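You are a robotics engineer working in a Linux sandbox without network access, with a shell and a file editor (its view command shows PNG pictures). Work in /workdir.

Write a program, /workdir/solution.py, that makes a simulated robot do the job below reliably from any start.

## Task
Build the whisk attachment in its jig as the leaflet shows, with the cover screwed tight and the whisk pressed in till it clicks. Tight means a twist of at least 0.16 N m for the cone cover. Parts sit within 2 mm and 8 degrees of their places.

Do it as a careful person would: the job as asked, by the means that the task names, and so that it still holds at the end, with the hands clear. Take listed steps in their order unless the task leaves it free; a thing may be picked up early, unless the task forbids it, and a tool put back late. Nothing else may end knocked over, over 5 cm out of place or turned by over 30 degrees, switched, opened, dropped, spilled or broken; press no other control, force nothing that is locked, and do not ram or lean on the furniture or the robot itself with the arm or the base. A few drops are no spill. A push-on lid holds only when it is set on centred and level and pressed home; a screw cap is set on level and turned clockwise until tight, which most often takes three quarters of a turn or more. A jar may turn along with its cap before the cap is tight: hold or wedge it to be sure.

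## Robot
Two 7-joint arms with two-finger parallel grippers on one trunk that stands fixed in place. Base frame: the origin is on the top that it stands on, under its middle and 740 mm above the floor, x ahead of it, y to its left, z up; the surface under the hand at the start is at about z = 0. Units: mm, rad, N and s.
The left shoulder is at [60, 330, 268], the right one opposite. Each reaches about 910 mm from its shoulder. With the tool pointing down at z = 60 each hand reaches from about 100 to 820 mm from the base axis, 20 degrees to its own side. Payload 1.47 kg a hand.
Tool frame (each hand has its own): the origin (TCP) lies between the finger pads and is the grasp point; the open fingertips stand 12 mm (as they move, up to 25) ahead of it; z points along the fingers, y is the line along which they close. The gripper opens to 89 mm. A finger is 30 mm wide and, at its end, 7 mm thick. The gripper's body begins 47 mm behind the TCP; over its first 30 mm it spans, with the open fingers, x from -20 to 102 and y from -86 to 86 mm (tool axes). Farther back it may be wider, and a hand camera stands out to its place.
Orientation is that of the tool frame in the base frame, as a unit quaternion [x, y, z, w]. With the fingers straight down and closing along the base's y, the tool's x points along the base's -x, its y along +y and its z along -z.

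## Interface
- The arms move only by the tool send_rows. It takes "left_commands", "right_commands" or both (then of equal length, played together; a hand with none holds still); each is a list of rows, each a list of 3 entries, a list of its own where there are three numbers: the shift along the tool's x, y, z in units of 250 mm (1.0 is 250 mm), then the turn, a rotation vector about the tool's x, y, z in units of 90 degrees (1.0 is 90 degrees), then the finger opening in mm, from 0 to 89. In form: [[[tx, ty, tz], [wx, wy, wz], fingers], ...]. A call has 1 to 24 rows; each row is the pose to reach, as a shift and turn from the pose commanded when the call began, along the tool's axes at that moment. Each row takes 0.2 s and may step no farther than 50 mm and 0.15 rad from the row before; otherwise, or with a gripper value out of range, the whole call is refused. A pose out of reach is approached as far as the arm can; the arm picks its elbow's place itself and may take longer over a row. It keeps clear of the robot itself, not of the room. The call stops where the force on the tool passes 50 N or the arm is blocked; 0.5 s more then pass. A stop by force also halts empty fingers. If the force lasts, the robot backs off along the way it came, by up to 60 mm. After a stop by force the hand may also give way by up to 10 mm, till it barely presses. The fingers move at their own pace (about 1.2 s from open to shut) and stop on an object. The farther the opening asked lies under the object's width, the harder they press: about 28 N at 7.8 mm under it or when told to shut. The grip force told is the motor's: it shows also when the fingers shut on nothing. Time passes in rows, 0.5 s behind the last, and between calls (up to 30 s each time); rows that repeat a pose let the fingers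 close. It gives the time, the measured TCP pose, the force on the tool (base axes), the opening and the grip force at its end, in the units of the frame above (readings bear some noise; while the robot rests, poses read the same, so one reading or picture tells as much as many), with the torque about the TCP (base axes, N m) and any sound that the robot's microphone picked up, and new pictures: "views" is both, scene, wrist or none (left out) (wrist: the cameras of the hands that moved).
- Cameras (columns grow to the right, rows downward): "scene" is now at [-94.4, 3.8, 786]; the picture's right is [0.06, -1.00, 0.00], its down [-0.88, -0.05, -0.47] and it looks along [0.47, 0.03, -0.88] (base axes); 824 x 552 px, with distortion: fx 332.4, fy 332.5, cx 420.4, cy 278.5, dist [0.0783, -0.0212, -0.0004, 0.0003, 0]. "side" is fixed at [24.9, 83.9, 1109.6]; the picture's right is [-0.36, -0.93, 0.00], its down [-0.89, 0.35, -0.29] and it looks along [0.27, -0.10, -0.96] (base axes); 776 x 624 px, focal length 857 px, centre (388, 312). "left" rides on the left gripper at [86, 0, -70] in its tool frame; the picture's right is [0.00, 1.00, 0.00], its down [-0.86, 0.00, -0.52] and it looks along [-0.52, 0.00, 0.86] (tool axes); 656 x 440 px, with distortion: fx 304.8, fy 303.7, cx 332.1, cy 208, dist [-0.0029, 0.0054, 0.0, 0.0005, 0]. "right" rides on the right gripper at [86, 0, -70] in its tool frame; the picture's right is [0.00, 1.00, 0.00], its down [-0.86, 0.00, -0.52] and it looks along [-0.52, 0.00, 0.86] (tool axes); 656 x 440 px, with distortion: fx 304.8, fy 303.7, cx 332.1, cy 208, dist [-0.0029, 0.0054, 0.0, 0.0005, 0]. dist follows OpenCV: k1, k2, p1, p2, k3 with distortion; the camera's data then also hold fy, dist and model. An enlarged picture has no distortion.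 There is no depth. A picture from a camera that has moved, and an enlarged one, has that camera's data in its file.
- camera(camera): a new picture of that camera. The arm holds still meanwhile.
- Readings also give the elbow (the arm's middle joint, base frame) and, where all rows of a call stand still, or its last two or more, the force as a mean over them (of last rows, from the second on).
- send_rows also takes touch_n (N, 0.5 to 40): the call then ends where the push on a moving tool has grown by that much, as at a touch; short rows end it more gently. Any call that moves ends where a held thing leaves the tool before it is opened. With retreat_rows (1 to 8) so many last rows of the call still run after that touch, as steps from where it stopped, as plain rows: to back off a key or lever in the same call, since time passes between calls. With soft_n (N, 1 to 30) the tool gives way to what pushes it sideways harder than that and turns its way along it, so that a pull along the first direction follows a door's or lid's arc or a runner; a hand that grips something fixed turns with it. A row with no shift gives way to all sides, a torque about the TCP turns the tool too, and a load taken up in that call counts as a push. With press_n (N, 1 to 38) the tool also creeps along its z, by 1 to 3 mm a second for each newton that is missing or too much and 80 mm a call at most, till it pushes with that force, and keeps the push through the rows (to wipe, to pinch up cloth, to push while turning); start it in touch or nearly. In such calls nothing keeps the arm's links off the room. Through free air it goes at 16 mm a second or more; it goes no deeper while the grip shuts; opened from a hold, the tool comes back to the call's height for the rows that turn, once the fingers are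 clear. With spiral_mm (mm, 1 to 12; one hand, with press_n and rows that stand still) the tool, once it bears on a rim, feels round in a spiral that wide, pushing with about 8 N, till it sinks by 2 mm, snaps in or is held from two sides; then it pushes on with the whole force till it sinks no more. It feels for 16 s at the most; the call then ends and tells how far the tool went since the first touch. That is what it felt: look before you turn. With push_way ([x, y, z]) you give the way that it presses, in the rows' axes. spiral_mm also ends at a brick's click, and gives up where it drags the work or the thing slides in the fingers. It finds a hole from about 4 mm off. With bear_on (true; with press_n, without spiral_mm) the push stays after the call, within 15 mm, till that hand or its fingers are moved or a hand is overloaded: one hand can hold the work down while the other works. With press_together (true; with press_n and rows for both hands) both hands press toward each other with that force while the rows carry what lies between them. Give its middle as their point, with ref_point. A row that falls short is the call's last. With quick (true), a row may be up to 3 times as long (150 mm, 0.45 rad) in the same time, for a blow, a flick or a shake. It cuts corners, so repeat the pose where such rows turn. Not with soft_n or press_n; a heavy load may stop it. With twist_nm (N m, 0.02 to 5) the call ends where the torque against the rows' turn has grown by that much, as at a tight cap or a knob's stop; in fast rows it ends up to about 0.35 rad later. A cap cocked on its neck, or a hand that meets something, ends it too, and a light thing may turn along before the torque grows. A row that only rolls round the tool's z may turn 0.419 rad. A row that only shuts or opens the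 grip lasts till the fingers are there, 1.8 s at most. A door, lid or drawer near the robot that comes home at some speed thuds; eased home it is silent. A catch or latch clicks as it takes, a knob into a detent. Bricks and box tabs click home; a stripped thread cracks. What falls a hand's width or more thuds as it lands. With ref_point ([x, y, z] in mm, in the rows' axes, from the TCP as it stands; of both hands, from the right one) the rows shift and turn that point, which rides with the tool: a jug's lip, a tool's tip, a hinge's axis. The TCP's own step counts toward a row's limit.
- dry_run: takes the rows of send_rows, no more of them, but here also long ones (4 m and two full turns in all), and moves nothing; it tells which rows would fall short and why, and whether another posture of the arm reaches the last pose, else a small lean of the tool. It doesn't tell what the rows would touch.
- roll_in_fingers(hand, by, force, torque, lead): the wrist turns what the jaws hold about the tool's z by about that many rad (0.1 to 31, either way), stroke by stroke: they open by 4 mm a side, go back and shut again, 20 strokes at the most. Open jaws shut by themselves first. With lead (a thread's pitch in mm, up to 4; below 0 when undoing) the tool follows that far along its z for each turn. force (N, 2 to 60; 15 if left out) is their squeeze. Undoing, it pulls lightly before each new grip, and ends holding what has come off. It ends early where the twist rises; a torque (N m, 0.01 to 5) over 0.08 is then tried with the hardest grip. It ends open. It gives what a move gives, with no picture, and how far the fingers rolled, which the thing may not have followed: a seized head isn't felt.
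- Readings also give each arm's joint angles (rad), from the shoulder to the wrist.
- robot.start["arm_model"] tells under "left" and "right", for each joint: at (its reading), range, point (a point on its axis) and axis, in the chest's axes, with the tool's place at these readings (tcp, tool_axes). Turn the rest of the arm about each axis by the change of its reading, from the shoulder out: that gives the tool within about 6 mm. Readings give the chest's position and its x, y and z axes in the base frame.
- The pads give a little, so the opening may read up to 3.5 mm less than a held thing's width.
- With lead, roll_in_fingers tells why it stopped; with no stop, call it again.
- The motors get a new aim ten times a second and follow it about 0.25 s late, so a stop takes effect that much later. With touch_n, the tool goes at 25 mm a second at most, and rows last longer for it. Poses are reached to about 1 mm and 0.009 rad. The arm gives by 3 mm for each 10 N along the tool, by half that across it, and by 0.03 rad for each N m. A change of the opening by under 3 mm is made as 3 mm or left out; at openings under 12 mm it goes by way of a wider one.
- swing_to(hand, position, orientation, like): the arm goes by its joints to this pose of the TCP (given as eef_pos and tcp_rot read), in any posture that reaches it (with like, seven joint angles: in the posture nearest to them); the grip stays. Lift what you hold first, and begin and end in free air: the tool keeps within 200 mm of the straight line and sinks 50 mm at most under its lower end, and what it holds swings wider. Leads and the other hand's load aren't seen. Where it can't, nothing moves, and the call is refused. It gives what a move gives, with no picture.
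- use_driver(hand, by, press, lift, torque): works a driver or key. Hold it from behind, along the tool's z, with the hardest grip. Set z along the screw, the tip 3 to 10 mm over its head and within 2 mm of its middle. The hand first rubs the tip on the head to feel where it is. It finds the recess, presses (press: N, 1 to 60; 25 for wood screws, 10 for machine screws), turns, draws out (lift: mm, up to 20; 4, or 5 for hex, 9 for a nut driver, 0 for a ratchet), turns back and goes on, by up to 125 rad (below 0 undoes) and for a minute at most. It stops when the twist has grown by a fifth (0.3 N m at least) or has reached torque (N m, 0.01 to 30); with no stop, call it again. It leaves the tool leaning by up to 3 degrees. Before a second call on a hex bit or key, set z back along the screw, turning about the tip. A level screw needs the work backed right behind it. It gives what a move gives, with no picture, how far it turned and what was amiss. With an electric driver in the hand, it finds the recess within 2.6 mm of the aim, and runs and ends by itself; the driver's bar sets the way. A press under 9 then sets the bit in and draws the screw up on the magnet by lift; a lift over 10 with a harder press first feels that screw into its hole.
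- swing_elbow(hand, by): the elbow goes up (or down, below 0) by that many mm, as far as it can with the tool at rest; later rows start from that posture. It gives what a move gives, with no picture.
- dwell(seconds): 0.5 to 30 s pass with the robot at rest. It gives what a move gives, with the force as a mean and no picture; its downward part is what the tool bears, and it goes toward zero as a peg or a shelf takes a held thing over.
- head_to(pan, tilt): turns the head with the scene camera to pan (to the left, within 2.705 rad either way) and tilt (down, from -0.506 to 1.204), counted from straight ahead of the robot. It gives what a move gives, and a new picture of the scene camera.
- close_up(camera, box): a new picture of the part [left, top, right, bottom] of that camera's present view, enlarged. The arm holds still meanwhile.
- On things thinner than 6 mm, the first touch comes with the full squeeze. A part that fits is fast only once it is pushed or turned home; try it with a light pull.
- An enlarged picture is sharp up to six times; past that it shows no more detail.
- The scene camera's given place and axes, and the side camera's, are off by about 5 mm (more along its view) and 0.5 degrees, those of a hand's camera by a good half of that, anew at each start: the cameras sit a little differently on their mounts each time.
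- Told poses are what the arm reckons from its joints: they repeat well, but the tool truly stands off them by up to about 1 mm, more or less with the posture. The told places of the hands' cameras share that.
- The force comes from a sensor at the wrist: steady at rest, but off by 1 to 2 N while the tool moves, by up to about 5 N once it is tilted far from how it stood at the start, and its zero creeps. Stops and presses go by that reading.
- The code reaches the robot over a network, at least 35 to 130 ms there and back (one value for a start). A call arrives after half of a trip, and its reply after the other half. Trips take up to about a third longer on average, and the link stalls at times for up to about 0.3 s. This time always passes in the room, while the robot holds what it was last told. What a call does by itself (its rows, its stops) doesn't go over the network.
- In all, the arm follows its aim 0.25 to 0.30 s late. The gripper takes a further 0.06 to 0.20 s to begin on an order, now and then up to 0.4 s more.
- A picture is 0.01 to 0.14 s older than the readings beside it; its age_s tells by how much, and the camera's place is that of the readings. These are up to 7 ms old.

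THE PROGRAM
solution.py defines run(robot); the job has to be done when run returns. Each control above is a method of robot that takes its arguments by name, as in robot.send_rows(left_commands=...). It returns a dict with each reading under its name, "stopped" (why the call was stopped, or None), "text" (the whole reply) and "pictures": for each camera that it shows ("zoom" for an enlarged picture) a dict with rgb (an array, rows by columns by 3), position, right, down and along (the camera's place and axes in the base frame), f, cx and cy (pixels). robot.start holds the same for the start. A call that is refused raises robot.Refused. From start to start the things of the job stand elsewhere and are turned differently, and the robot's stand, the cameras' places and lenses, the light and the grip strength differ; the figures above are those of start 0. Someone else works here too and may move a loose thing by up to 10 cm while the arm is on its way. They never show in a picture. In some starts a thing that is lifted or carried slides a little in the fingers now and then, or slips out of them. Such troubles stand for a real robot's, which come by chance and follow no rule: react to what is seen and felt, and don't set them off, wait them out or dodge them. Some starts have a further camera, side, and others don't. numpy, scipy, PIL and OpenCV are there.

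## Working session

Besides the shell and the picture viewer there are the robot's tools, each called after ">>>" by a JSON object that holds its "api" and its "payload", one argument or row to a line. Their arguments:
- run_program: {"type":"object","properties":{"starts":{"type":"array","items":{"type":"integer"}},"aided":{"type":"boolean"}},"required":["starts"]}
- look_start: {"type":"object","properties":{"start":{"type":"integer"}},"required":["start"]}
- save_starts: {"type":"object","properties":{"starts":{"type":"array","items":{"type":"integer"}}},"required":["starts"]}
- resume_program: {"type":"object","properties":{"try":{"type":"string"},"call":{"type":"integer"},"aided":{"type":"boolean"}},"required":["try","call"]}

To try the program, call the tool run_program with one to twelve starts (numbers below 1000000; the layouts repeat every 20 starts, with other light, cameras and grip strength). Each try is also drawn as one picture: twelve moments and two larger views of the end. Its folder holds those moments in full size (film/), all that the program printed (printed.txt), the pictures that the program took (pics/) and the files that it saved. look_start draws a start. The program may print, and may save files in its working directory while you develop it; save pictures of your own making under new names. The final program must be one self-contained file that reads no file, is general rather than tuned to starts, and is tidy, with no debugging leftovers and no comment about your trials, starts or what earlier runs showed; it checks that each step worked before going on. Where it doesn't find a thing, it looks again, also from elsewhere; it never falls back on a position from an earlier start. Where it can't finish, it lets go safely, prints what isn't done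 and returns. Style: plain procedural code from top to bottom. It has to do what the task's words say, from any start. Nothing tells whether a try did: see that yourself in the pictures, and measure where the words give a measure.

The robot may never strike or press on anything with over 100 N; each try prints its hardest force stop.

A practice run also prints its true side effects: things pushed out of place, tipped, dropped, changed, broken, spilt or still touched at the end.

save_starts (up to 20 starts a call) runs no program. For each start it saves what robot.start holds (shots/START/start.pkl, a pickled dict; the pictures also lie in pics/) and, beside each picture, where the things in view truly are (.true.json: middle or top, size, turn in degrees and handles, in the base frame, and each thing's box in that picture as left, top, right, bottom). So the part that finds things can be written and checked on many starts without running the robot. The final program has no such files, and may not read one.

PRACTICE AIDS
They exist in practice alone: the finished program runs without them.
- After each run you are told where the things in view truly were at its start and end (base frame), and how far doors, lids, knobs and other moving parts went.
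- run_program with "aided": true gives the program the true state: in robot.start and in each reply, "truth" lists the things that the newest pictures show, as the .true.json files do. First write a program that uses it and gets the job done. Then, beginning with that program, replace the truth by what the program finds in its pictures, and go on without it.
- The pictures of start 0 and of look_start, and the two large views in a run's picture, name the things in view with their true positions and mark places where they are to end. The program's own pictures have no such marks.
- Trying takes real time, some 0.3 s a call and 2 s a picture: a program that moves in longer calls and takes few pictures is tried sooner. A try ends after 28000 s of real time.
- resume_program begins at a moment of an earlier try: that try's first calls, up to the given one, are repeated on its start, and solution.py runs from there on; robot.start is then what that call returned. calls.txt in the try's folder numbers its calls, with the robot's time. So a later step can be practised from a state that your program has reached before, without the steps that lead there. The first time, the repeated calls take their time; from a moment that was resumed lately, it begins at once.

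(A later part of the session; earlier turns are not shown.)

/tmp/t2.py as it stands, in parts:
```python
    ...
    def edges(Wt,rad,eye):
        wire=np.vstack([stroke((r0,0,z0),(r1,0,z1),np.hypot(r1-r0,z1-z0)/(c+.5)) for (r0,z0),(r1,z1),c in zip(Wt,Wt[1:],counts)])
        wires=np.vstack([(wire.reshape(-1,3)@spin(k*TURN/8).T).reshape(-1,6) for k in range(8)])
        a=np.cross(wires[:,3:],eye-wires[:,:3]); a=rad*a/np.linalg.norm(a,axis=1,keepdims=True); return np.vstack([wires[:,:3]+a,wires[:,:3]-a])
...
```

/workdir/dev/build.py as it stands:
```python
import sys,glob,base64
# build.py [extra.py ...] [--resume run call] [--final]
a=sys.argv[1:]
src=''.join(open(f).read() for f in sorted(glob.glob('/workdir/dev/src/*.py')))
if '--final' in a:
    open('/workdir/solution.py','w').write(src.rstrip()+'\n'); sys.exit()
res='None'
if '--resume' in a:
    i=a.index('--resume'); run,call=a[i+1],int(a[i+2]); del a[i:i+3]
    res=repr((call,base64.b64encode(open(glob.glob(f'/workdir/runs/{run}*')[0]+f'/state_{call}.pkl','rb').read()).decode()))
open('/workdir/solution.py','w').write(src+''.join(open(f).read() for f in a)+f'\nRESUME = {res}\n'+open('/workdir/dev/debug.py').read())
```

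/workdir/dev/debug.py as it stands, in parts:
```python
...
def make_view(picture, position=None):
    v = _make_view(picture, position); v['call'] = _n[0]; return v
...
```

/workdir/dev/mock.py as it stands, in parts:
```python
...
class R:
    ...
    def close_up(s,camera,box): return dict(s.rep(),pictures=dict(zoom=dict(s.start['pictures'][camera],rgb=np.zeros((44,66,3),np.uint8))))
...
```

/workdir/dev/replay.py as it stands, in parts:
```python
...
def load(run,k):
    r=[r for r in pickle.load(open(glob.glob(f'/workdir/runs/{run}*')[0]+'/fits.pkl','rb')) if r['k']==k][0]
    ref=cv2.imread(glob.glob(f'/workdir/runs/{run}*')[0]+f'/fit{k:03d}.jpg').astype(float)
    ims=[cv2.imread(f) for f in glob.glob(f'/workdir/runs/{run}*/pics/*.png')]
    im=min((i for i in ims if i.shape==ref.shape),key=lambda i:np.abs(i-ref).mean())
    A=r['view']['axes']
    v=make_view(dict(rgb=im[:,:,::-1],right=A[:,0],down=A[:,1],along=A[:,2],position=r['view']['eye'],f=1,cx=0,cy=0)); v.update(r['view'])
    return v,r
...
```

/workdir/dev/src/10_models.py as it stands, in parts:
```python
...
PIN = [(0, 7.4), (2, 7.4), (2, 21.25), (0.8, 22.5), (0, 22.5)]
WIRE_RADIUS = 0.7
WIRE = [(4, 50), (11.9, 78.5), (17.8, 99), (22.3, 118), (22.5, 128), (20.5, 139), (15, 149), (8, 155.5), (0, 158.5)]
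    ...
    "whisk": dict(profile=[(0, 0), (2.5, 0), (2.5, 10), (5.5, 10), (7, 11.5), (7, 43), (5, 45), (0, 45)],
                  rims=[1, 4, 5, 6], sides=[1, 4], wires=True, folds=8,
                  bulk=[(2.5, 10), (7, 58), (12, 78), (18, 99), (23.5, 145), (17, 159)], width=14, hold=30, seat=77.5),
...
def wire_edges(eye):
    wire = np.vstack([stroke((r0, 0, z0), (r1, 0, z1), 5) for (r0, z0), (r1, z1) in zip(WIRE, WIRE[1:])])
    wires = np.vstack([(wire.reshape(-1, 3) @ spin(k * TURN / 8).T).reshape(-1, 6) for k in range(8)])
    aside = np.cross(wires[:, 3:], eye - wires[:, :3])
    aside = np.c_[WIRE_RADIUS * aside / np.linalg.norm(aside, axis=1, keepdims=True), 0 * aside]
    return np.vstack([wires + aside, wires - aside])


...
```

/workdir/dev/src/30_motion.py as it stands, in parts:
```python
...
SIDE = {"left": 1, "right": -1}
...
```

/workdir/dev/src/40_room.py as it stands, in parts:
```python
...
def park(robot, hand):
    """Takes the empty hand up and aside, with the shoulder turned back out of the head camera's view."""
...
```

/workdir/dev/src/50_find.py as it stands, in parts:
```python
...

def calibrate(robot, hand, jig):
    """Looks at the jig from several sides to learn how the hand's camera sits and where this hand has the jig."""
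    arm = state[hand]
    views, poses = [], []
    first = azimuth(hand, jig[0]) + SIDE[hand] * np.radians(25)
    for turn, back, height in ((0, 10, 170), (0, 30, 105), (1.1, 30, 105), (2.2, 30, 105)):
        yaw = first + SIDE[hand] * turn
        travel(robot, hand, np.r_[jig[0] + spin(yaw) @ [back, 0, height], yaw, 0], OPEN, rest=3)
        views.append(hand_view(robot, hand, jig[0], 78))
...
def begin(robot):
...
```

View /workdir/tmp/m.jpg

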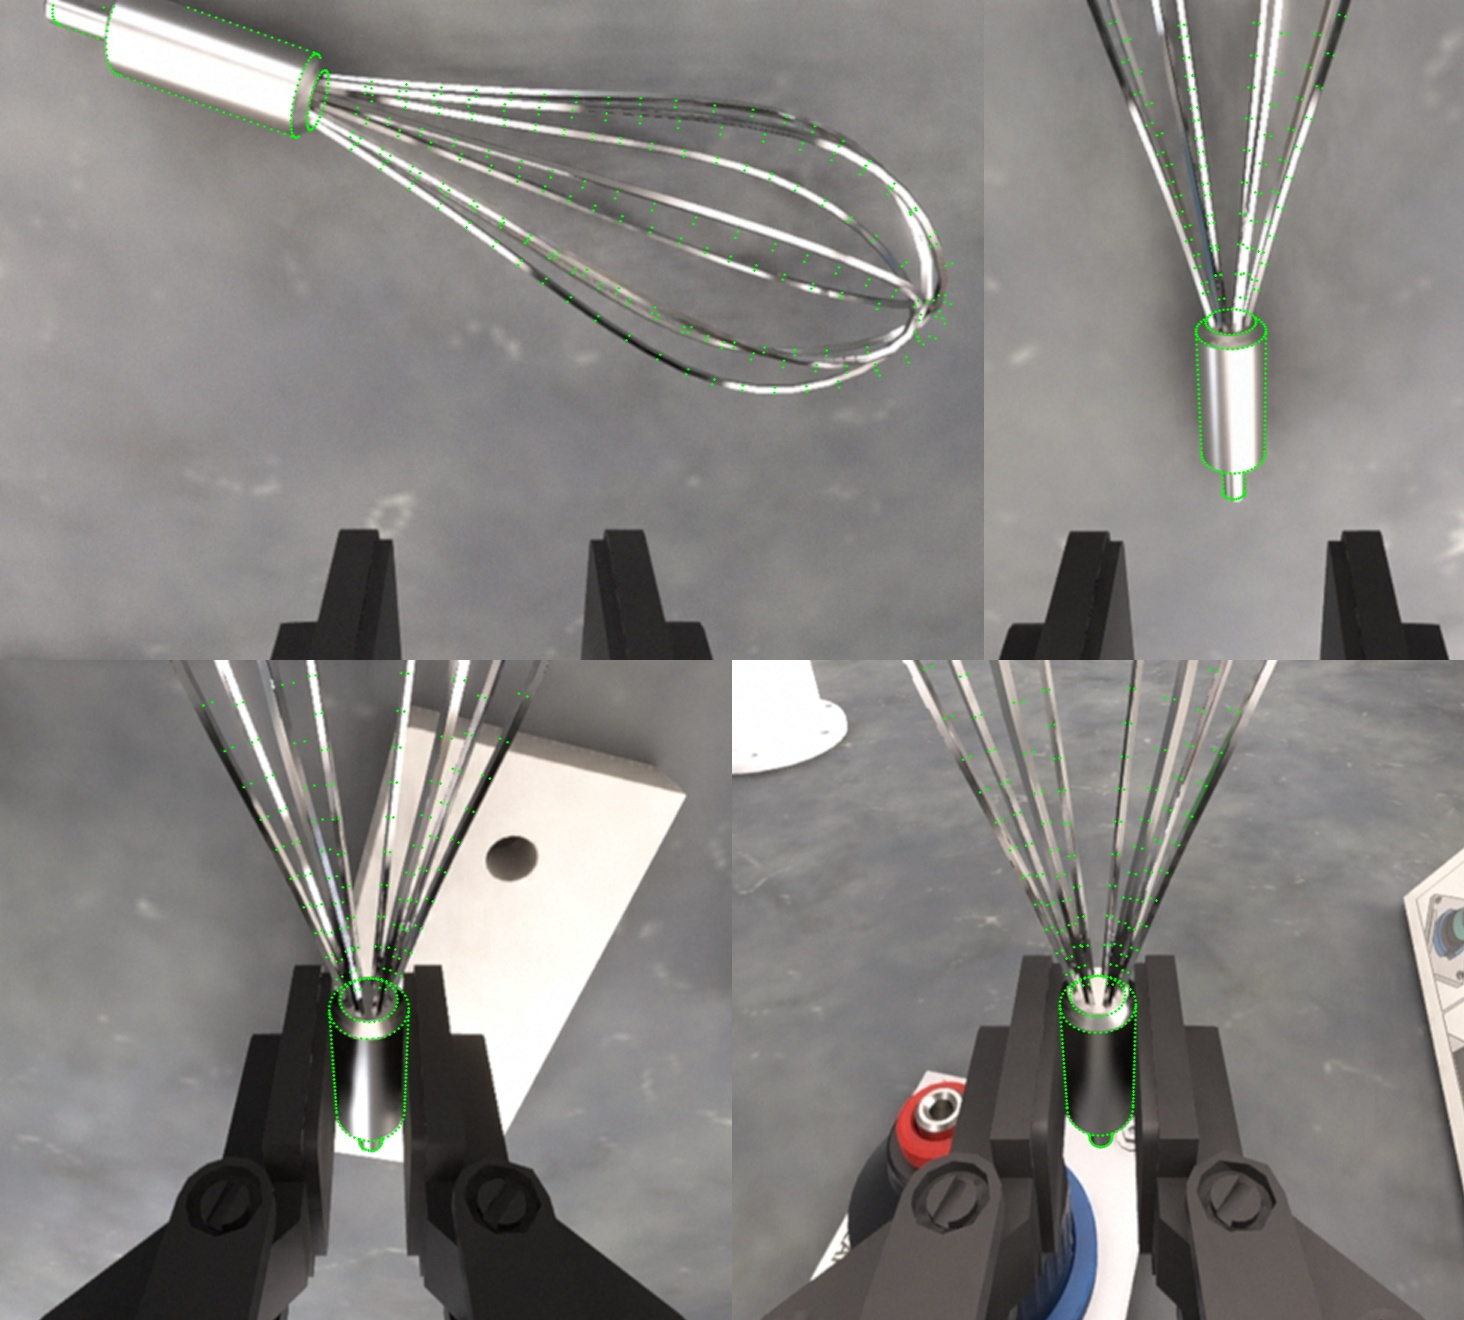

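```bash
cd /workdir && export OMP_NUM_THREADS=1 && sed -i 's/for k in range(8)\])$/for k in range(10)])/; s/spin(k \* TURN \/ 8)/spin(k * TURN \/ 10)/; s/wires=True, folds=8/wires=True, folds=10/; s/^WIRE_RADIUS = 0.7/WIRE_RADIUS = 0.6/' dev/src/10_models.py && sed -i 's/TURN\/56/TURN\/70/; s/k\*TURN\/8).T).reshape(-1,6) for k in range(8)/k*TURN\/10).T).reshape(-1,6) for k in range(10)/' /tmp/t2.py && python /tmp/t2.py
```

```text
[0.52, 0.52, 0.51, 0.51, 0.51, 0.49]
022 5 [ 330.8 -408.6    5.6] [-0.828  0.548  0.122] -> [ 330.3 -408.2    5.6] [-0.828  0.548  0.118] 0.53
[0.46, 0.45, 0.45, 0.45, 0.45, 0.44]
023 5 [ 330.8 -408.6    5.6] [-0.828  0.548  0.122] -> [ 328.6 -405.8    5.1] [-0.837  0.531  0.129] 0.63
[0.48, 0.46, 0.45, 0.45, 0.45, 0.45]
024 5 [ 330.8 -408.6    5.6] [-0.828  0.548  0.122] -> [ 331.7 -407.7    5.6] [-0.838  0.531  0.126] 0.56
[0.52, 0.5, 0.5, 0.49, 0.48, 0.48]
023 11 [ 432.3 -213.    49.2] [-0.244  0.964  0.102] -> [ 434.2 -217.9   48.6] [-0.25   0.963  0.101] 0.57
[0.52, 0.51, 0.51, 0.5, 0.47, 0.47]
023 12 [421.1  -5.8  97.7] [-0.002 -0.003  1.   ] -> [420.9  -4.2  96.8] [-0.002 -0.023  1.   ] 0.59
[[4.0, 50.0], [11.9, 78.5], [17.9, 99.0], [22.3, 118.0], [22.7, 128.0], [20.6, 139.0], [14.9, 149.0], [8.8, 155.5], [0.0, 157.9]] 0.57 [np.float32(0.56), np.float32(0.63), np.float32(0.58), np.float32(0.57), np.float32(0.63)]
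[[4.0, 50.0], [11.8, 78.5], [18.0, 99.0], [22.5, 118.0], [22.8, 128.0], [20.6, 139.0], [14.9, 149.0], [8.8, 155.5], [0.0, 157.8]] 0.54 [np.float32(0.56), np.float32(0.65), np.float32(0.59), np.float32(0.58), np.float32(0.66)]
[[4.0, 50.0], [11.7, 78.5], [18.0, 99.0], [22.6, 118.0], [22.8, 128.0], [20.6, 139.0], [14.9, 149.0], [8.7, 155.5], [0.0, 157.9]] 0.52 [np.float32(0.57), np.float32(0.65), np.float32(0.59), np.float32(0.61), np.float32(0.67)]
[[4.0, 50.0], [11.7, 78.5], [18.0, 99.0], [22.8, 118.0], [22.8, 128.0], [20.5, 139.0], [15.0, 149.0], [8.6, 155.5], [0.0, 158.0]] 0.5 [np.float32(0.57), np.float32(0.65), np.float32(0.61), np.float32(0.62), np.float32(0.66)]
[[4.0, 50.0], [11.6, 78.5], [18.0, 99.0], [22.9, 118.0], [22.8, 128.0], [20.5, 139.0], [15.0, 149.0], [8.6, 155.5], [0.0, 158.0]] 0.5 [np.float32(0.58), np.float32(0.64), np.float32(0.6), np.float32(0.62), np.float32(0.67)]
[[4.0, 50.0], [11.6, 78.5], [18.0, 99.0], [22.9, 118.0], [22.9, 128.0], [20.4, 139.0], [15.0, 149.0], [8.5, 155.5], [0.0, 158.1]] 0.49 [np.float32(0.57), np.float32(0.64), np.float32(0.61), np.float32(0.6), np.float32(0.7)]
[ 329.9 -408.4    7.4] [-0.827  0.552  0.102]
[ 328.  -405.3    5.4] [-0.834  0.528  0.159]
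[ 332.1 -407.8    3.9] [-0.838  0.527  0.141]
[ 434.7 -218.6   48. ] [-0.258  0.961  0.098]
[420.1  -0.7  90.4] [-0.016  0.006  1.   ]
```

```bash
cd /workdir && export OMP_NUM_THREADS=1 && sed -i 's/for k in range(10)\])$/for k in range(8)])/; s/spin(k \* TURN \/ 10)/spin(k * TURN \/ 8)/; s/wires=True, folds=10/wires=True, folds=8/' dev/src/10_models.py && python - <<'E'
import re
p='dev/src/10_models.py'; s=open(p).read()
s=re.sub(r"WIRE = \[.*\]","WIRE = [(4.4, 50), (18.1, 99), (22.4, 118), (22.7, 128), (19.8, 139), (14.6, 149), (8.7, 155.5), (0, 158.5)]",s)
open(p,'w').write(s)
p='dev/src/50_find.py'; s=open(p).read()
s=s.replace('''def calibrate(''','''def scene_view(robot, pan):
    """One large picture of the bench, joined from enlarged pictures of the head's camera."""
    whole = robot.head_to(pan=pan, tilt=1.14)["pictures"]["scene"]
    axes = np.stack([whole["right"], whole["down"], whole["along"]], 1)
    lens = np.array([[1400, 0, 1100], [0, 1400, 500], [0, 0, 1.0]])
    canvas = np.zeros((1000, 2200, 3), np.uint8)
    for middle in [(x, y) for x in (-0.54, 0.54, 0) for y in (-0.178, 0.178)]:
        corners = [whole["cx"], whole["cy"]] + whole["f"] * (middle + np.outer([-1, 1], [0.29, 0.195]))
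        tile = robot.close_up(camera="scene", box=corners.ravel().tolist())["pictures"]["zoom"]
        rays = np.linalg.inv([[tile["f"], 0, tile["cx"] - 0.5], [0, tile["f"], tile["cy"] - 0.5], [0, 0, 1]])
        warp = lens @ axes.T @ np.stack([tile["right"], tile["down"], tile["along"]], 1) @ rays
        cv2.warpPerspective(tile["rgb"], warp, canvas.shape[1::-1], canvas, borderMode=cv2.BORDER_TRANSPARENT)
    return make_view(dict(whole, rgb=canvas, f=1400, fy=1400, cx=1100.5, cy=500.5))


def calibrate(''')
open(p,'w').write(s)
E
cat > dev/x6.py <<'E'
def run(robot):
    begin(robot)
    for hand in SIDE: park(robot, hand)
    v = scene_view(robot, 0)
    pickle.dump({k: w for k, w in v.items() if k != 'image'}, open('scene.pkl', 'wb'))
E
python dev/build.py dev/x6.py
```

```text
(no output)
```

>>> {"api": "run_program", "payload": {
  "starts": [20,25,37]
}}

```text
start 20: the program ran to its end; ended at 11 s after 11 calls; force stops 0; side effects: none; picture: runs/025_start20/film.png
truly, at the start (base frame, mm): gearbox cup middle [160.0, -28.0, 12.0], turned -45.0 degrees; wide bush middle [462.0, 75.0, 4.0], turned -163.0 degrees; sun pinion middle [327.0, -234.0, 15.0], turned -82.0 degrees; planet carrier middle [359.0, 106.0, 11.0], turned -119.0 degrees; planet gear middle [468.0, -50.0, 5.0], turned -40.0 degrees; planet gear middle [296.0, -136.0, 5.0], turned 113.0 degrees; planet gear middle [281.0, 22.0, 5.0], turned 93.0 degrees; ring gear middle [319.0, 199.0, 9.0], turned -178.0 degrees; output spindle middle [414.0, -417.0, 20.0], turned -125.0 degrees; spacer middle [372.0, -224.0, 4.0], turned 25.0 degrees; spindle bearing middle [235.0, -124.0, 4.0], turned -3.0 degrees; cone cover middle [225.0, 302.0, 26.0], turned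 -8.0 degrees; splash seal middle [335.0, 258.0, 4.0], turned -2.0 degrees; balloon whisk middle [540.0, -338.0, 16.0], turned 64.0 degrees; leaflet middle [626.0, -1.0, 133.0], turned -92.0 degrees; whisk holder middle [450.0, -250.0, 8.0], turned -90.0 degrees
truly, at the end (base frame, mm): gearbox cup middle [160.0, -28.0, 12.0], turned -45.0 degrees; wide bush middle [462.0, 75.0, 4.0], turned -163.0 degrees; sun pinion middle [327.0, -234.0, 15.0], turned -82.0 degrees; planet carrier middle [359.0, 106.0, 11.0], turned -119.0 degrees; planet gear middle [468.0, -50.0, 5.0], turned -40.0 degrees; planet gear middle [296.0, -136.0, 5.0], turned 113.0 degrees; planet gear middle [281.0, 22.0, 5.0], turned 93.0 degrees; ring gear middle [319.0, 199.0, 9.0], turned -178.0 degrees; output spindle middle [414.0, -417.0, 20.0], turned -125.0 degrees; spacer middle [372.0, -224.0, 4.0], turned 25.0 degrees; spindle bearing middle [235.0, -124.0, 4.0], turned -3.0 degrees; cone cover middle [225.0, 302.0, 26.0], turned -8.0 degrees; splash seal middle [335.0, 258.0, 4.0], turned -2.0 degrees; balloon whisk middle [540.0, -338.0, 16.0], turned 64.0 degrees; whisk holder middle [450.0, -250.0, 8.0], turned -90.0 degrees

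start 25: the program ran to its end; ended at 17 s after 11 calls; force stops 0; side effects: none; picture: runs/025_start25/film.png
truly, at the start (base frame, mm): gearbox cup middle [149.0, 31.0, 12.0], turned 2.0 degrees; wide bush middle [229.0, 178.0, 4.0], turned -176.0 degrees; sun pinion middle [334.0, -347.0, 15.0], turned 149.0 degrees; planet carrier middle [151.0, -128.0, 11.0], turned 30.0 degrees; planet gear middle [437.0, -343.0, 5.0], turned -62.0 degrees; planet gear middle [518.0, -266.0, 5.0], turned -175.0 degrees; planet gear middle [452.0, -375.0, 5.0], turned 90.0 degrees; ring gear middle [252.0, -14.0, 9.0], turned 172.0 degrees; output spindle middle [637.0, -396.0, 20.0], turned -33.0 degrees; spacer middle [255.0, -323.0, 4.0], turned 112.0 degrees; spindle bearing middle [338.0, -255.0, 4.0], turned -112.0 degrees; cone cover middle [232.0, -162.0, 26.0], turned 126.0 degrees; splash seal middle [304.0, 20.0, 4.0], turned 31.0 degrees; balloon whisk middle [342.0, -483.0, 15.0], turned -177.0 degrees; leaflet middle [555.0, 39.0, 133.0], turned -41.0 degrees; whisk holder middle [601.0, -247.0, 8.0], turned -45.0 degrees
truly, at the end (base frame, mm): gearbox cup middle [149.0, 31.0, 12.0], turned 2.0 degrees; wide bush middle [229.0, 178.0, 4.0], turned -176.0 degrees; sun pinion middle [334.0, -347.0, 15.0], turned 149.0 degrees; planet carrier middle [151.0, -128.0, 11.0], turned 30.0 degrees; planet gear middle [437.0, -343.0, 5.0], turned -62.0 degrees; planet gear middle [518.0, -266.0, 5.0], turned -175.0 degrees; planet gear middle [452.0, -375.0, 5.0], turned 90.0 degrees; ring gear middle [252.0, -14.0, 9.0], turned 172.0 degrees; output spindle middle [637.0, -396.0, 20.0], turned -33.0 degrees; spacer middle [255.0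, -323.0, 4.0], turned 112.0 degrees; spindle bearing middle [338.0, -255.0, 4.0], turned -112.0 degrees; cone cover middle [232.0, -162.0, 26.0], turned 126.0 degrees; splash seal middle [304.0, 20.0, 4.0], turned 31.0 degrees; balloon whisk middle [342.0, -483.0, 15.0], turned -177.0 degrees

start 37: the program ran to its end; ended at 16 s after 11 calls; force stops 0; side effects: none; picture: runs/025_start37/film.png
truly, at the start (base frame, mm): gearbox cup middle [117.0, 220.0, 12.0], turned 23.0 degrees; wide bush middle [68.0, -115.0, 4.0], turned -134.0 degrees; sun pinion middle [114.0, -167.0, 15.0], turned 31.0 degrees; planet carrier middle [148.0, -116.0, 11.0], turned 151.0 degrees; planet gear middle [296.0, -166.0, 5.0], turned -114.0 degrees; planet gear middle [188.0, -311.0, 5.0], turned 165.0 degrees; planet gear middle [224.0, -185.0, 5.0], turned 171.0 degrees; ring gear middle [367.0, 117.0, 9.0], turned 139.0 degrees; output spindle middle [205.0, -368.0, 20.0], turned -79.0 degrees; spacer middle [267.0, 84.0, 4.0], turned -75.0 degrees; spindle bearing middle [367.0, -7.0, 4.0], turned -140.0 degrees; cone cover middle [257.0, 185.0, 26.0], turned 74.0 degrees; splash seal middle [362.0, 273.0, 4.0], turned -91.0 degrees; balloon whisk middle [364.0, -7.0, 23.0], turned 123.0 degrees; leaflet middle [524.0, -30.0, 133.0], turned -90.0 degrees; whisk holder middle [350.0, -250.0, 8.0], turned -90.0 degrees
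truly, at the end (base frame, mm): gearbox cup middle [117.0, 220.0, 12.0], turned 23.0 degrees; wide bush middle [68.0, -115.0, 4.0], turned -134.0 degrees; sun pinion middle [114.0, -167.0, 15.0], turned 31.0 degrees; planet carrier middle [148.0, -116.0, 11.0], turned 151.0 degrees; planet gear middle [296.0, -166.0, 5.0], turned -114.0 degrees; planet gear middle [188.0, -311.0, 5.0], turned 165.0 degrees; planet gear middle [224.0, -185.0, 5.0], turned 171.0 degrees; ring gear middle [367.0, 117.0, 9.0], turned 139.0 degrees; output spindle middle [205.0, -368.0, 20.0], turned -79.0 degrees; spacer middle [267.0, 84.0, 4.0], turned -75.0 degrees; spindle bearing middle [367.0, -7.0, 4.0], turned -140.0 degrees; cone cover middle [257.0, 185.0, 26.0], turned 74.0 degrees; splash seal middle [362.0, 273.0, 4.0], turned -91.0 degrees; balloon whisk middle [364.0, -7.0, 23.0], turned 123.0 degrees; whisk holder middle [350.0, -250.0, 8.0], turned -90.0 degrees
```

```bash
cd /workdir; ls -la --time-style=full-iso runs/025*/log.txt runs/025*/scene.pkl | cut -c30-; python - <<'E'
import pickle,cv2,numpy as np
ims=[cv2.resize(pickle.load(open(f'/workdir/runs/025_start{s}/scene.pkl','rb'))['rgb'][:,:,::-1],None,fx=.7,fy=.7,interpolation=cv2.INTER_AREA) for s in (25,37)]
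cv2.imwrite('/workdir/tmp/m.jpg',np.vstack(ims))
E
```

```text
567 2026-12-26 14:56:15.116553224 +0000 runs/025_start20/log.txt
552 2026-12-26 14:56:25.540007700 +0000 runs/025_start20/scene.pkl
568 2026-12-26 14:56:22.724553502 +0000 runs/025_start25/log.txt
552 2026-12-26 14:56:32.716553867 +0000 runs/025_start25/scene.pkl
572 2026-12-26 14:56:23.684553537 +0000 runs/025_start37/log.txt
603 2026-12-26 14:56:33.764942580 +0000 runs/025_start37/scene.pkl
```

View /workdir/tmp/m.jpg

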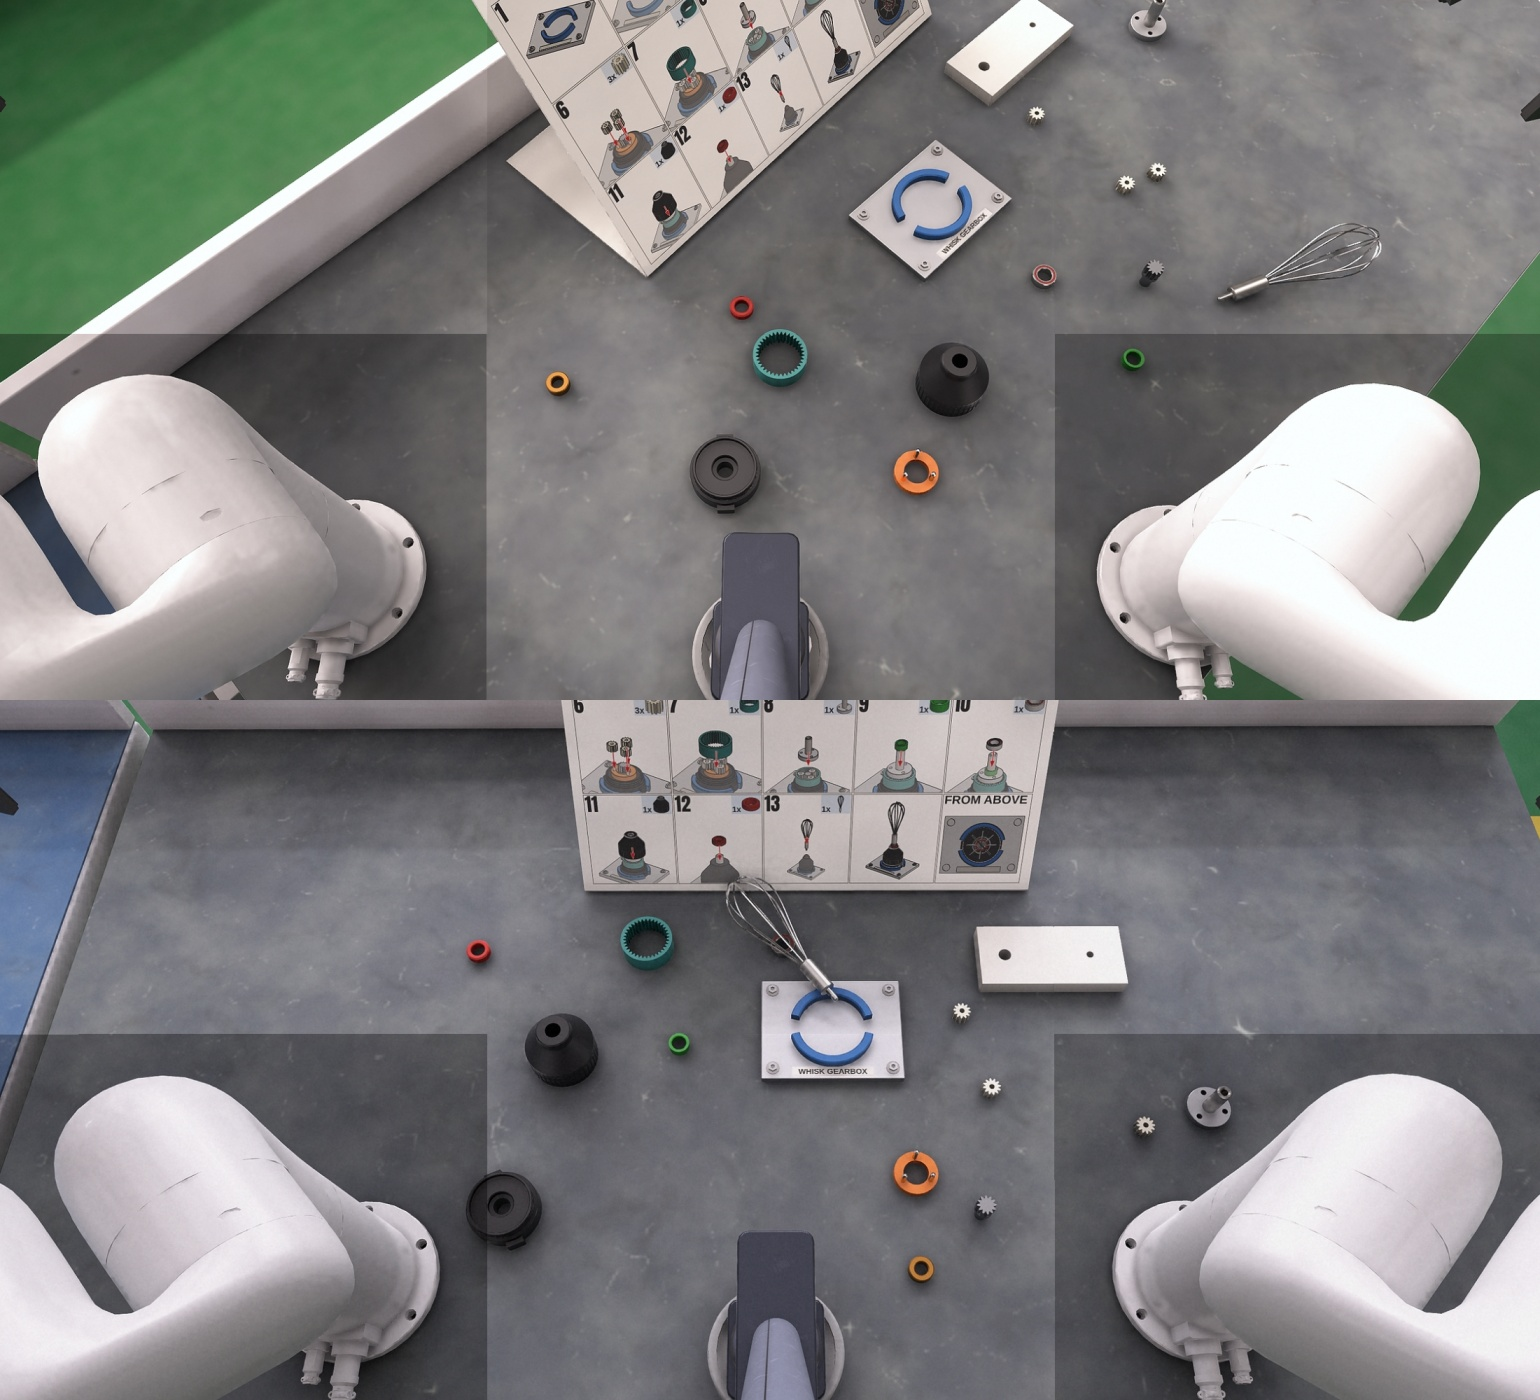

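```bash
cd /workdir && export OMP_NUM_THREADS=1 && python - <<'E'
p='dev/src/50_find.py'; s=open(p).read()
s=s.replace("tilt=1.14","tilt=1.09").replace("for x in (-0.54, 0.54, 0)","for x in (0, -0.54, 0.54)")
s=s.replace('''        cv2.warpPerspective(tile["rgb"], warp, canvas.shape[1::-1], canvas, borderMode=cv2.BORDER_TRANSPARENT)
''','''        piece = cv2.warpPerspective(tile["rgb"], warp, canvas.shape[1::-1], borderMode=cv2.BORDER_REPLICATE)
        inside = cv2.warpPerspective(np.ones(tile["rgb"].shape[:2], np.uint8), warp, canvas.shape[1::-1]) > 0
        shared = inside & (canvas.min(2) > 30) & (canvas.max(2) < 170)
        gain = np.median(canvas[shared] / (piece[shared] + 0.1), 0) if shared.sum() > 500 else 1
        fresh = inside & (canvas.max(2) == 0)
        canvas[fresh] = np.clip(piece[fresh] * gain, 1, 255)
''')
open(p,'w').write(s)
E
python dev/build.py dev/x6.py
```

```text
(no output)
```

>>> {"api": "run_program", "payload": {
  "starts": [23,24,27,28,29,32,33,36]
}}

```text
start 23: the program ran to its end; ended at 12 s after 11 calls; force stops 0; side effects: none; picture: runs/026_start23/film.png
truly, at the start (base frame, mm): gearbox cup middle [149.0, 206.0, 12.0], turned 130.0 degrees; wide bush middle [355.0, 203.0, 4.0], turned -149.0 degrees; sun pinion middle [187.0, -11.0, 15.0], turned 89.0 degrees; planet carrier middle [271.0, -147.0, 11.0], turned -33.0 degrees; planet gear middle [199.0, 41.0, 5.0], turned -129.0 degrees; planet gear middle [336.0, 118.0, 5.0], turned 177.0 degrees; planet gear middle [215.0, -174.0, 5.0], turned -29.0 degrees; ring gear middle [289.0, 234.0, 9.0], turned 97.0 degrees; output spindle middle [255.0, 154.0, 20.0], turned 115.0 degrees; spacer middle [380.0, -15.0, 4.0], turned -27.0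 degrees; spindle bearing middle [137.0, -262.0, 4.0], turned 167.0 degrees; cone cover middle [97.0, 53.0, 26.0], turned -169.0 degrees; splash seal middle [375.0, 295.0, 4.0], turned -77.0 degrees; balloon whisk middle [322.0, 59.0, 21.0], turned -180.0 degrees; leaflet middle [533.0, 25.0, 133.0], turned -91.0 degrees; whisk holder middle [350.0, -200.0, 8.0], turned -90.0 degrees
truly, at the end (base frame, mm): gearbox cup middle [149.0, 206.0, 12.0], turned 130.0 degrees; wide bush middle [355.0, 203.0, 4.0], turned -149.0 degrees; sun pinion middle [187.0, -11.0, 15.0], turned 89.0 degrees; planet carrier middle [271.0, -147.0, 11.0], turned -33.0 degrees; planet gear middle [199.0, 41.0, 5.0], turned -129.0 degrees; planet gear middle [336.0, 118.0, 5.0], turned 177.0 degrees; planet gear middle [215.0, -174.0, 5.0], turned -29.0 degrees; ring gear middle [289.0, 234.0, 9.0], turned 97.0 degrees; output spindle middle [255.0, 154.0, 20.0], turned 115.0 degrees; spacer middle [380.0, -15.0, 4.0], turned -27.0 degrees; spindle bearing middle [137.0, -262.0, 4.0], turned 167.0 degrees; cone cover middle [97.0, 53.0, 26.0], turned -169.0 degrees; splash seal middle [375.0, 295.0, 4.0], turned -77.0 degrees; balloon whisk middle [322.0, 59.0, 21.0], turned -180.0 degrees; whisk holder middle [350.0, -200.0, 8.0], turned -90.0 degrees

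start 24: the program ran to its end; ended at 11 s after 11 calls; force stops 0; side effects: none; picture: runs/026_start24/film.png
truly, at the start (base frame, mm): gearbox cup middle [347.0, 149.0, 12.0], turned 20.0 degrees; wide bush middle [79.0, -54.0, 4.0], turned 122.0 degrees; sun pinion middle [486.0, 22.0, 15.0], turned 110.0 degrees; planet carrier middle [189.0, 107.0, 11.0], turned 114.0 degrees; planet gear middle [460.0, 90.0, 5.0], turned -77.0 degrees; planet gear middle [481.0, -44.0, 5.0], turned -23.0 degrees; planet gear middle [240.0, 78.0, 5.0], turned 87.0 degrees; ring gear middle [347.0, 235.0, 9.0], turned 41.0 degrees; output spindle middle [508.0, -326.0, 20.0], turned -31.0 degrees; spacer middle [184.0, -185.0, 4.0], turned 111.0 degrees; spindle bearing middle [560.0, -259.0, 4.0], turned -54.0 degrees; cone cover middle [244.0, 341.0, 26.0], turned -173.0 degrees; splash seal middle [269.0, 22.0, 4.0], turned -100.0 degrees; balloon whisk middle [405.0, -142.0, 15.0], turned 137.0 degrees; whisk holder middle [431.0, -222.0, 8.0], turned -88.0 degrees; leaflet middle [624.0, 20.0, 133.0], turned -90.0 degrees
truly, at the end (base frame, mm): gearbox cup middle [347.0, 149.0, 12.0], turned 20.0 degrees; wide bush middle [79.0, -54.0, 4.0], turned 122.0 degrees; sun pinion middle [486.0, 22.0, 15.0], turned 110.0 degrees; planet carrier middle [189.0, 107.0, 11.0], turned 114.0 degrees; planet gear middle [460.0, 90.0, 5.0], turned -77.0 degrees; planet gear middle [481.0, -44.0, 5.0], turned -23.0 degrees; planet gear middle [240.0, 78.0, 5.0], turned 87.0 degrees; ring gear middle [347.0, 235.0, 9.0], turned 41.0 degrees; output spindle middle [508.0, -326.0, 20.0], turned -31.0 degrees; spacer middle [184.0, -185.0, 4.0], turned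 111.0 degrees; spindle bearing middle [560.0, -259.0, 4.0], turned -54.0 degrees; cone cover middle [244.0, 341.0, 26.0], turned -173.0 degrees; splash seal middle [269.0, 22.0, 4.0], turned -100.0 degrees; balloon whisk middle [405.0, -142.0, 15.0], turned 137.0 degrees; whisk holder middle [431.0, -222.0, 8.0], turned -88.0 degrees

start 27: the program ran to its end; ended at 10 s after 11 calls; force stops 0; side effects: none; picture: runs/026_start27/film.png
truly, at the start (base frame, mm): gearbox cup middle [144.0, 9.0, 12.0], turned -132.0 degrees; wide bush middle [345.0, 181.0, 4.0], turned 10.0 degrees; sun pinion middle [81.0, -252.0, 15.0], turned -54.0 degrees; planet carrier middle [352.0, 411.0, 11.0], turned 175.0 degrees; planet gear middle [223.0, -229.0, 5.0], turned 69.0 degrees; planet gear middle [264.0, -214.0, 5.0], turned -78.0 degrees; planet gear middle [416.0, -76.0, 5.0], turned -66.0 degrees; ring gear middle [407.0, 124.0, 9.0], turned -4.0 degrees; output spindle middle [214.0, 114.0, 20.0], turned 85.0 degrees; spacer middle [233.0, -161.0, 4.0], turned -36.0 degrees; spindle bearing middle [181.0, -277.0, 4.0], turned -35.0 degrees; cone cover middle [297.0, 278.0, 26.0], turned 100.0 degrees; splash seal middle [235.0, -25.0, 4.0], turned -90.0 degrees; balloon whisk middle [343.0, -307.0, 15.0], turned 20.0 degrees; whisk holder middle [400.0, -200.0, 8.0], turned -90.0 degrees; leaflet middle [574.0, 20.0, 133.0], turned -90.0 degrees
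truly, at the end (base frame, mm): gearbox cup middle [144.0, 9.0, 12.0], turned -132.0 degrees; wide bush middle [345.0, 181.0, 4.0], turned 10.0 degrees; sun pinion middle [81.0, -252.0, 15.0], turned -54.0 degrees; planet carrier middle [352.0, 411.0, 11.0], turned 175.0 degrees; planet gear middle [223.0, -229.0, 5.0], turned 69.0 degrees; planet gear middle [264.0, -214.0, 5.0], turned -78.0 degrees; planet gear middle [416.0, -76.0, 5.0], turned -66.0 degrees; ring gear middle [407.0, 124.0, 9.0], turned -4.0 degrees; output spindle middle [214.0, 114.0, 20.0], turned 85.0 degrees; spacer middle [233.0, -161.0, 4.0], turned -36.0 degrees; spindle bearing middle [181.0, -277.0, 4.0], turned -35.0 degrees; cone cover middle [297.0, 278.0, 26.0], turned 100.0 degrees; splash seal middle [235.0, -25.0, 4.0], turned -90.0 degrees; balloon whisk middle [343.0, -307.0, 15.0], turned 20.0 degrees; whisk holder middle [400.0, -200.0, 8.0], turned -90.0 degrees

start 28: the program ran to its end; ended at 12 s after 10 calls; force stops 0; side effects: none; picture: runs/026_start28/film.png
truly, at the start (base frame, mm): gearbox cup middle [119.0, 112.0, 12.0], turned 118.0 degrees; wide bush middle [255.0, 61.0, 4.0], turned 73.0 degrees; sun pinion middle [468.0, 93.0, 15.0], turned -116.0 degrees; planet carrier middle [252.0, 401.0, 11.0], turned 81.0 degrees; planet gear middle [365.0, -53.0, 5.0], turned 168.0 degrees; planet gear middle [425.0, -59.0, 5.0], turned 98.0 degrees; planet gear middle [235.0, -5.0, 5.0], turned 91.0 degrees; ring gear middle [219.0, 231.0, 9.0], turned 88.0 degrees; output spindle middle [359.0, -157.0, 20.0], turned 48.0 degrees; spacer middle [447.0, -256.0, 4.0], turned -22.0 degrees; spindle bearing middle [302.0, -108.0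, 4.0], turned 28.0 degrees; cone cover middle [448.0, 335.0, 26.0], turned 33.0 degrees; splash seal middle [237.0, 168.0, 4.0], turned 34.0 degrees; balloon whisk middle [490.0, -271.0, 16.0], turned 71.0 degrees; whisk holder middle [450.0, -150.0, 8.0], turned -90.0 degrees; leaflet middle [625.0, 123.0, 133.0], turned -90.0 degrees
truly, at the end (base frame, mm): gearbox cup middle [119.0, 112.0, 12.0], turned 118.0 degrees; wide bush middle [255.0, 61.0, 4.0], turned 73.0 degrees; sun pinion middle [468.0, 93.0, 15.0], turned -116.0 degrees; planet carrier middle [252.0, 401.0, 11.0], turned 81.0 degrees; planet gear middle [365.0, -53.0, 5.0], turned 168.0 degrees; planet gear middle [425.0, -59.0, 5.0], turned 98.0 degrees; planet gear middle [235.0, -5.0, 5.0], turned 91.0 degrees; ring gear middle [219.0, 231.0, 9.0], turned 88.0 degrees; output spindle middle [359.0, -157.0, 20.0], turned 48.0 degrees; spacer middle [447.0, -256.0, 4.0], turned -22.0 degrees; spindle bearing middle [302.0, -108.0, 4.0], turned 28.0 degrees; cone cover middle [448.0, 335.0, 26.0], turned 33.0 degrees; splash seal middle [237.0, 168.0, 4.0], turned 34.0 degrees; balloon whisk middle [490.0, -271.0, 16.0], turned 71.0 degrees

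start 29: the program ran to its end; ended at 11 s after 10 calls; force stops 0; side effects: none; picture: runs/026_start29/film.png
truly, at the start (base frame, mm): gearbox cup middle [155.0, 119.0, 12.0], turned -63.0 degrees; wide bush middle [174.0, 20.0, 4.0], turned -74.0 degrees; sun pinion middle [303.0, -72.0, 15.0], turned -90.0 degrees; planet carrier middle [358.0, -32.0, 11.0], turned -136.0 degrees; planet gear middle [542.0, -292.0, 5.0], turned 134.0 degrees; planet gear middle [504.0, -175.0, 5.0], turned 159.0 degrees; planet gear middle [510.0, -124.0, 5.0], turned -125.0 degrees; ring gear middle [178.0, -139.0, 9.0], turned 148.0 degrees; output spindle middle [385.0, -269.0, 20.0], turned -55.0 degrees; spacer middle [253.0, -159.0, 4.0], turned -21.0 degrees; spindle bearing middle [490.0, -259.0, 4.0], turned 12.0 degrees; cone cover middle [242.0, -24.0, 26.0], turned 12.0 degrees; splash seal middle [334.0, -202.0, 4.0], turned 31.0 degrees; balloon whisk middle [400.0, -467.0, 16.0], turned 25.0 degrees; whisk holder middle [601.0, -247.0, 8.0], turned -45.0 degrees; leaflet middle [523.0, 69.0, 133.0], turned -46.0 degrees
truly, at the end (base frame, mm): gearbox cup middle [155.0, 119.0, 12.0], turned -63.0 degrees; wide bush middle [174.0, 20.0, 4.0], turned -74.0 degrees; sun pinion middle [303.0, -72.0, 15.0], turned -90.0 degrees; planet carrier middle [358.0, -32.0, 11.0], turned -136.0 degrees; planet gear middle [542.0, -292.0, 5.0], turned 134.0 degrees; planet gear middle [504.0, -175.0, 5.0], turned 159.0 degrees; planet gear middle [510.0, -124.0, 5.0], turned -125.0 degrees; ring gear middle [178.0, -139.0, 9.0], turned 148.0 degrees; output spindle middle [385.0, -269.0, 20.0], turned -55.0 degrees; spacer middle [253.0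, -159.0, 4.0], turned -21.0 degrees; spindle bearing middle [490.0, -259.0, 4.0], turned 12.0 degrees; cone cover middle [242.0, -24.0, 26.0], turned 12.0 degrees; splash seal middle [334.0, -202.0, 4.0], turned 31.0 degrees; balloon whisk middle [400.0, -467.0, 16.0], turned 25.0 degrees

start 32: the program ran to its end; ended at 11 s after 10 calls; force stops 0; side effects: none; picture: runs/026_start32/film.png
truly, at the start (base frame, mm): gearbox cup middle [290.0, 112.0, 12.0], turned -129.0 degrees; wide bush middle [273.0, 13.0, 4.0], turned -151.0 degrees; sun pinion middle [510.0, -397.0, 15.0], turned -166.0 degrees; planet carrier middle [221.0, -61.0, 11.0], turned 153.0 degrees; planet gear middle [411.0, -258.0, 5.0], turned -155.0 degrees; planet gear middle [191.0, -284.0, 5.0], turned 169.0 degrees; planet gear middle [289.0, -328.0, 5.0], turned 124.0 degrees; ring gear middle [127.0, 82.0, 9.0], turned 70.0 degrees; output spindle middle [501.0, -182.0, 20.0], turned 6.0 degrees; spacer middle [457.0, -6.0, 4.0], turned 16.0 degrees; spindle bearing middle [301.0, -102.0, 4.0], turned -113.0 degrees; cone cover middle [363.0, -317.0, 26.0], turned -172.0 degrees; splash seal middle [387.0, -41.0, 4.0], turned 16.0 degrees; balloon whisk middle [282.0, -184.0, 17.0], turned 153.0 degrees; leaflet middle [633.0, -43.0, 133.0], turned -90.0 degrees; whisk holder middle [450.0, -350.0, 8.0], turned -90.0 degrees
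truly, at the end (base frame, mm): gearbox cup middle [290.0, 112.0, 12.0], turned -129.0 degrees; wide bush middle [273.0, 13.0, 4.0], turned -151.0 degrees; sun pinion middle [510.0, -397.0, 15.0], turned -166.0 degrees; planet carrier middle [221.0, -61.0, 11.0], turned 153.0 degrees; planet gear middle [411.0, -258.0, 5.0], turned -155.0 degrees; planet gear middle [191.0, -284.0, 5.0], turned 169.0 degrees; planet gear middle [289.0, -328.0, 5.0], turned 124.0 degrees; ring gear middle [127.0, 82.0, 9.0], turned 70.0 degrees; output spindle middle [501.0, -182.0, 20.0], turned 6.0 degrees; spacer middle [457.0, -6.0, 4.0], turned 16.0 degrees; spindle bearing middle [301.0, -102.0, 4.0], turned -113.0 degrees; cone cover middle [363.0, -317.0, 26.0], turned -172.0 degrees; splash seal middle [387.0, -41.0, 4.0], turned 16.0 degrees; balloon whisk middle [282.0, -184.0, 17.0], turned 153.0 degrees; whisk holder middle [450.0, -350.0, 8.0], turned -90.0 degrees

start 33: the program ran to its end; ended at 11 s after 11 calls; force stops 0; side effects: none; picture: runs/026_start33/film.png
truly, at the start (base frame, mm): gearbox cup middle [395.0, 300.0, 12.0], turned 58.0 degrees; wide bush middle [295.0, 42.0, 4.0], turned 50.0 degrees; sun pinion middle [463.0, 12.0, 15.0], turned 41.0 degrees; planet carrier middle [207.0, 35.0, 11.0], turned 21.0 degrees; planet gear middle [388.0, -198.0, 5.0], turned 63.0 degrees; planet gear middle [353.0, -155.0, 5.0], turned -52.0 degrees; planet gear middle [357.0, -108.0, 5.0], turned 162.0 degrees; ring gear middle [378.0, 121.0, 9.0], turned 162.0 degrees; output spindle middle [406.0, -312.0, 20.0], turned -122.0 degrees; spacer middle [254.0, -100.0, 4.0], turned 109.0 degrees; spindle bearing middle [107.0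, -160.0, 4.0], turned -180.0 degrees; cone cover middle [95.0, 112.0, 26.0], turned 152.0 degrees; splash seal middle [301.0, -61.0, 4.0], turned -13.0 degrees; balloon whisk middle [424.0, -68.0, 20.0], turned 165.0 degrees; leaflet middle [630.0, 18.0, 133.0], turned -91.0 degrees; whisk holder middle [450.0, -200.0, 8.0], turned -90.0 degrees
truly, at the end (base frame, mm): gearbox cup middle [395.0, 300.0, 12.0], turned 58.0 degrees; wide bush middle [295.0, 42.0, 4.0], turned 50.0 degrees; sun pinion middle [463.0, 12.0, 15.0], turned 41.0 degrees; planet carrier middle [207.0, 35.0, 11.0], turned 21.0 degrees; planet gear middle [388.0, -198.0, 5.0], turned 63.0 degrees; planet gear middle [353.0, -155.0, 5.0], turned -52.0 degrees; planet gear middle [357.0, -108.0, 5.0], turned 162.0 degrees; ring gear middle [378.0, 121.0, 9.0], turned 162.0 degrees; output spindle middle [406.0, -312.0, 20.0], turned -122.0 degrees; spacer middle [254.0, -100.0, 4.0], turned 109.0 degrees; spindle bearing middle [107.0, -160.0, 4.0], turned -180.0 degrees; cone cover middle [95.0, 112.0, 26.0], turned 152.0 degrees; splash seal middle [301.0, -61.0, 4.0], turned -13.0 degrees; balloon whisk middle [424.0, -68.0, 20.0], turned 165.0 degrees; whisk holder middle [450.0, -200.0, 8.0], turned -90.0 degrees

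start 36: the program ran to its end; ended at 14 s after 11 calls; force stops 0; side effects: none; picture: runs/026_start36/film.png
truly, at the start (base frame, mm): gearbox cup middle [265.0, -36.0, 12.0], turned 15.0 degrees; wide bush middle [96.0, 48.0, 4.0], turned 72.0 degrees; sun pinion middle [474.0, -211.0, 15.0], turned 65.0 degrees; planet carrier middle [299.0, 303.0, 11.0], turned 46.0 degrees; planet gear middle [173.0, 252.0, 5.0], turned -61.0 degrees; planet gear middle [356.0, -45.0, 5.0], turned -104.0 degrees; planet gear middle [420.0, -265.0, 5.0], turned -93.0 degrees; ring gear middle [271.0, 474.0, 9.0], turned -54.0 degrees; output spindle middle [164.0, 87.0, 20.0], turned -17.0 degrees; spacer middle [242.0, 55.0, 4.0], turned -122.0 degrees; spindle bearing middle [227.0, -311.0, 4.0], turned 111.0 degrees; cone cover middle [250.0, 230.0, 26.0], turned 2.0 degrees; splash seal middle [379.0, 150.0, 4.0], turned -144.0 degrees; balloon whisk middle [267.0, -202.0, 16.0], turned -156.0 degrees; whisk holder middle [400.0, -150.0, 8.0], turned -90.0 degrees; leaflet middle [566.0, 77.0, 133.0], turned -90.0 degrees
truly, at the end (base frame, mm): gearbox cup middle [265.0, -36.0, 12.0], turned 15.0 degrees; wide bush middle [96.0, 48.0, 4.0], turned 72.0 degrees; sun pinion middle [474.0, -211.0, 15.0], turned 65.0 degrees; planet carrier middle [299.0, 303.0, 11.0], turned 46.0 degrees; planet gear middle [173.0, 252.0, 5.0], turned -61.0 degrees; planet gear middle [356.0, -45.0, 5.0], turned -104.0 degrees; planet gear middle [420.0, -265.0, 5.0], turned -93.0 degrees; ring gear middle [271.0, 474.0, 9.0], turned -54.0 degrees; output spindle middle [164.0, 87.0, 20.0], turned -17.0 degrees; spacer middle [242.0, 55.0, 4.0], turned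 -122.0 degrees; spindle bearing middle [227.0, -311.0, 4.0], turned 111.0 degrees; cone cover middle [250.0, 230.0, 26.0], turned 2.0 degrees; splash seal middle [379.0, 150.0, 4.0], turned -144.0 degrees; balloon whisk middle [267.0, -202.0, 16.0], turned -156.0 degrees; whisk holder middle [400.0, -150.0, 8.0], turned -90.0 degrees
```

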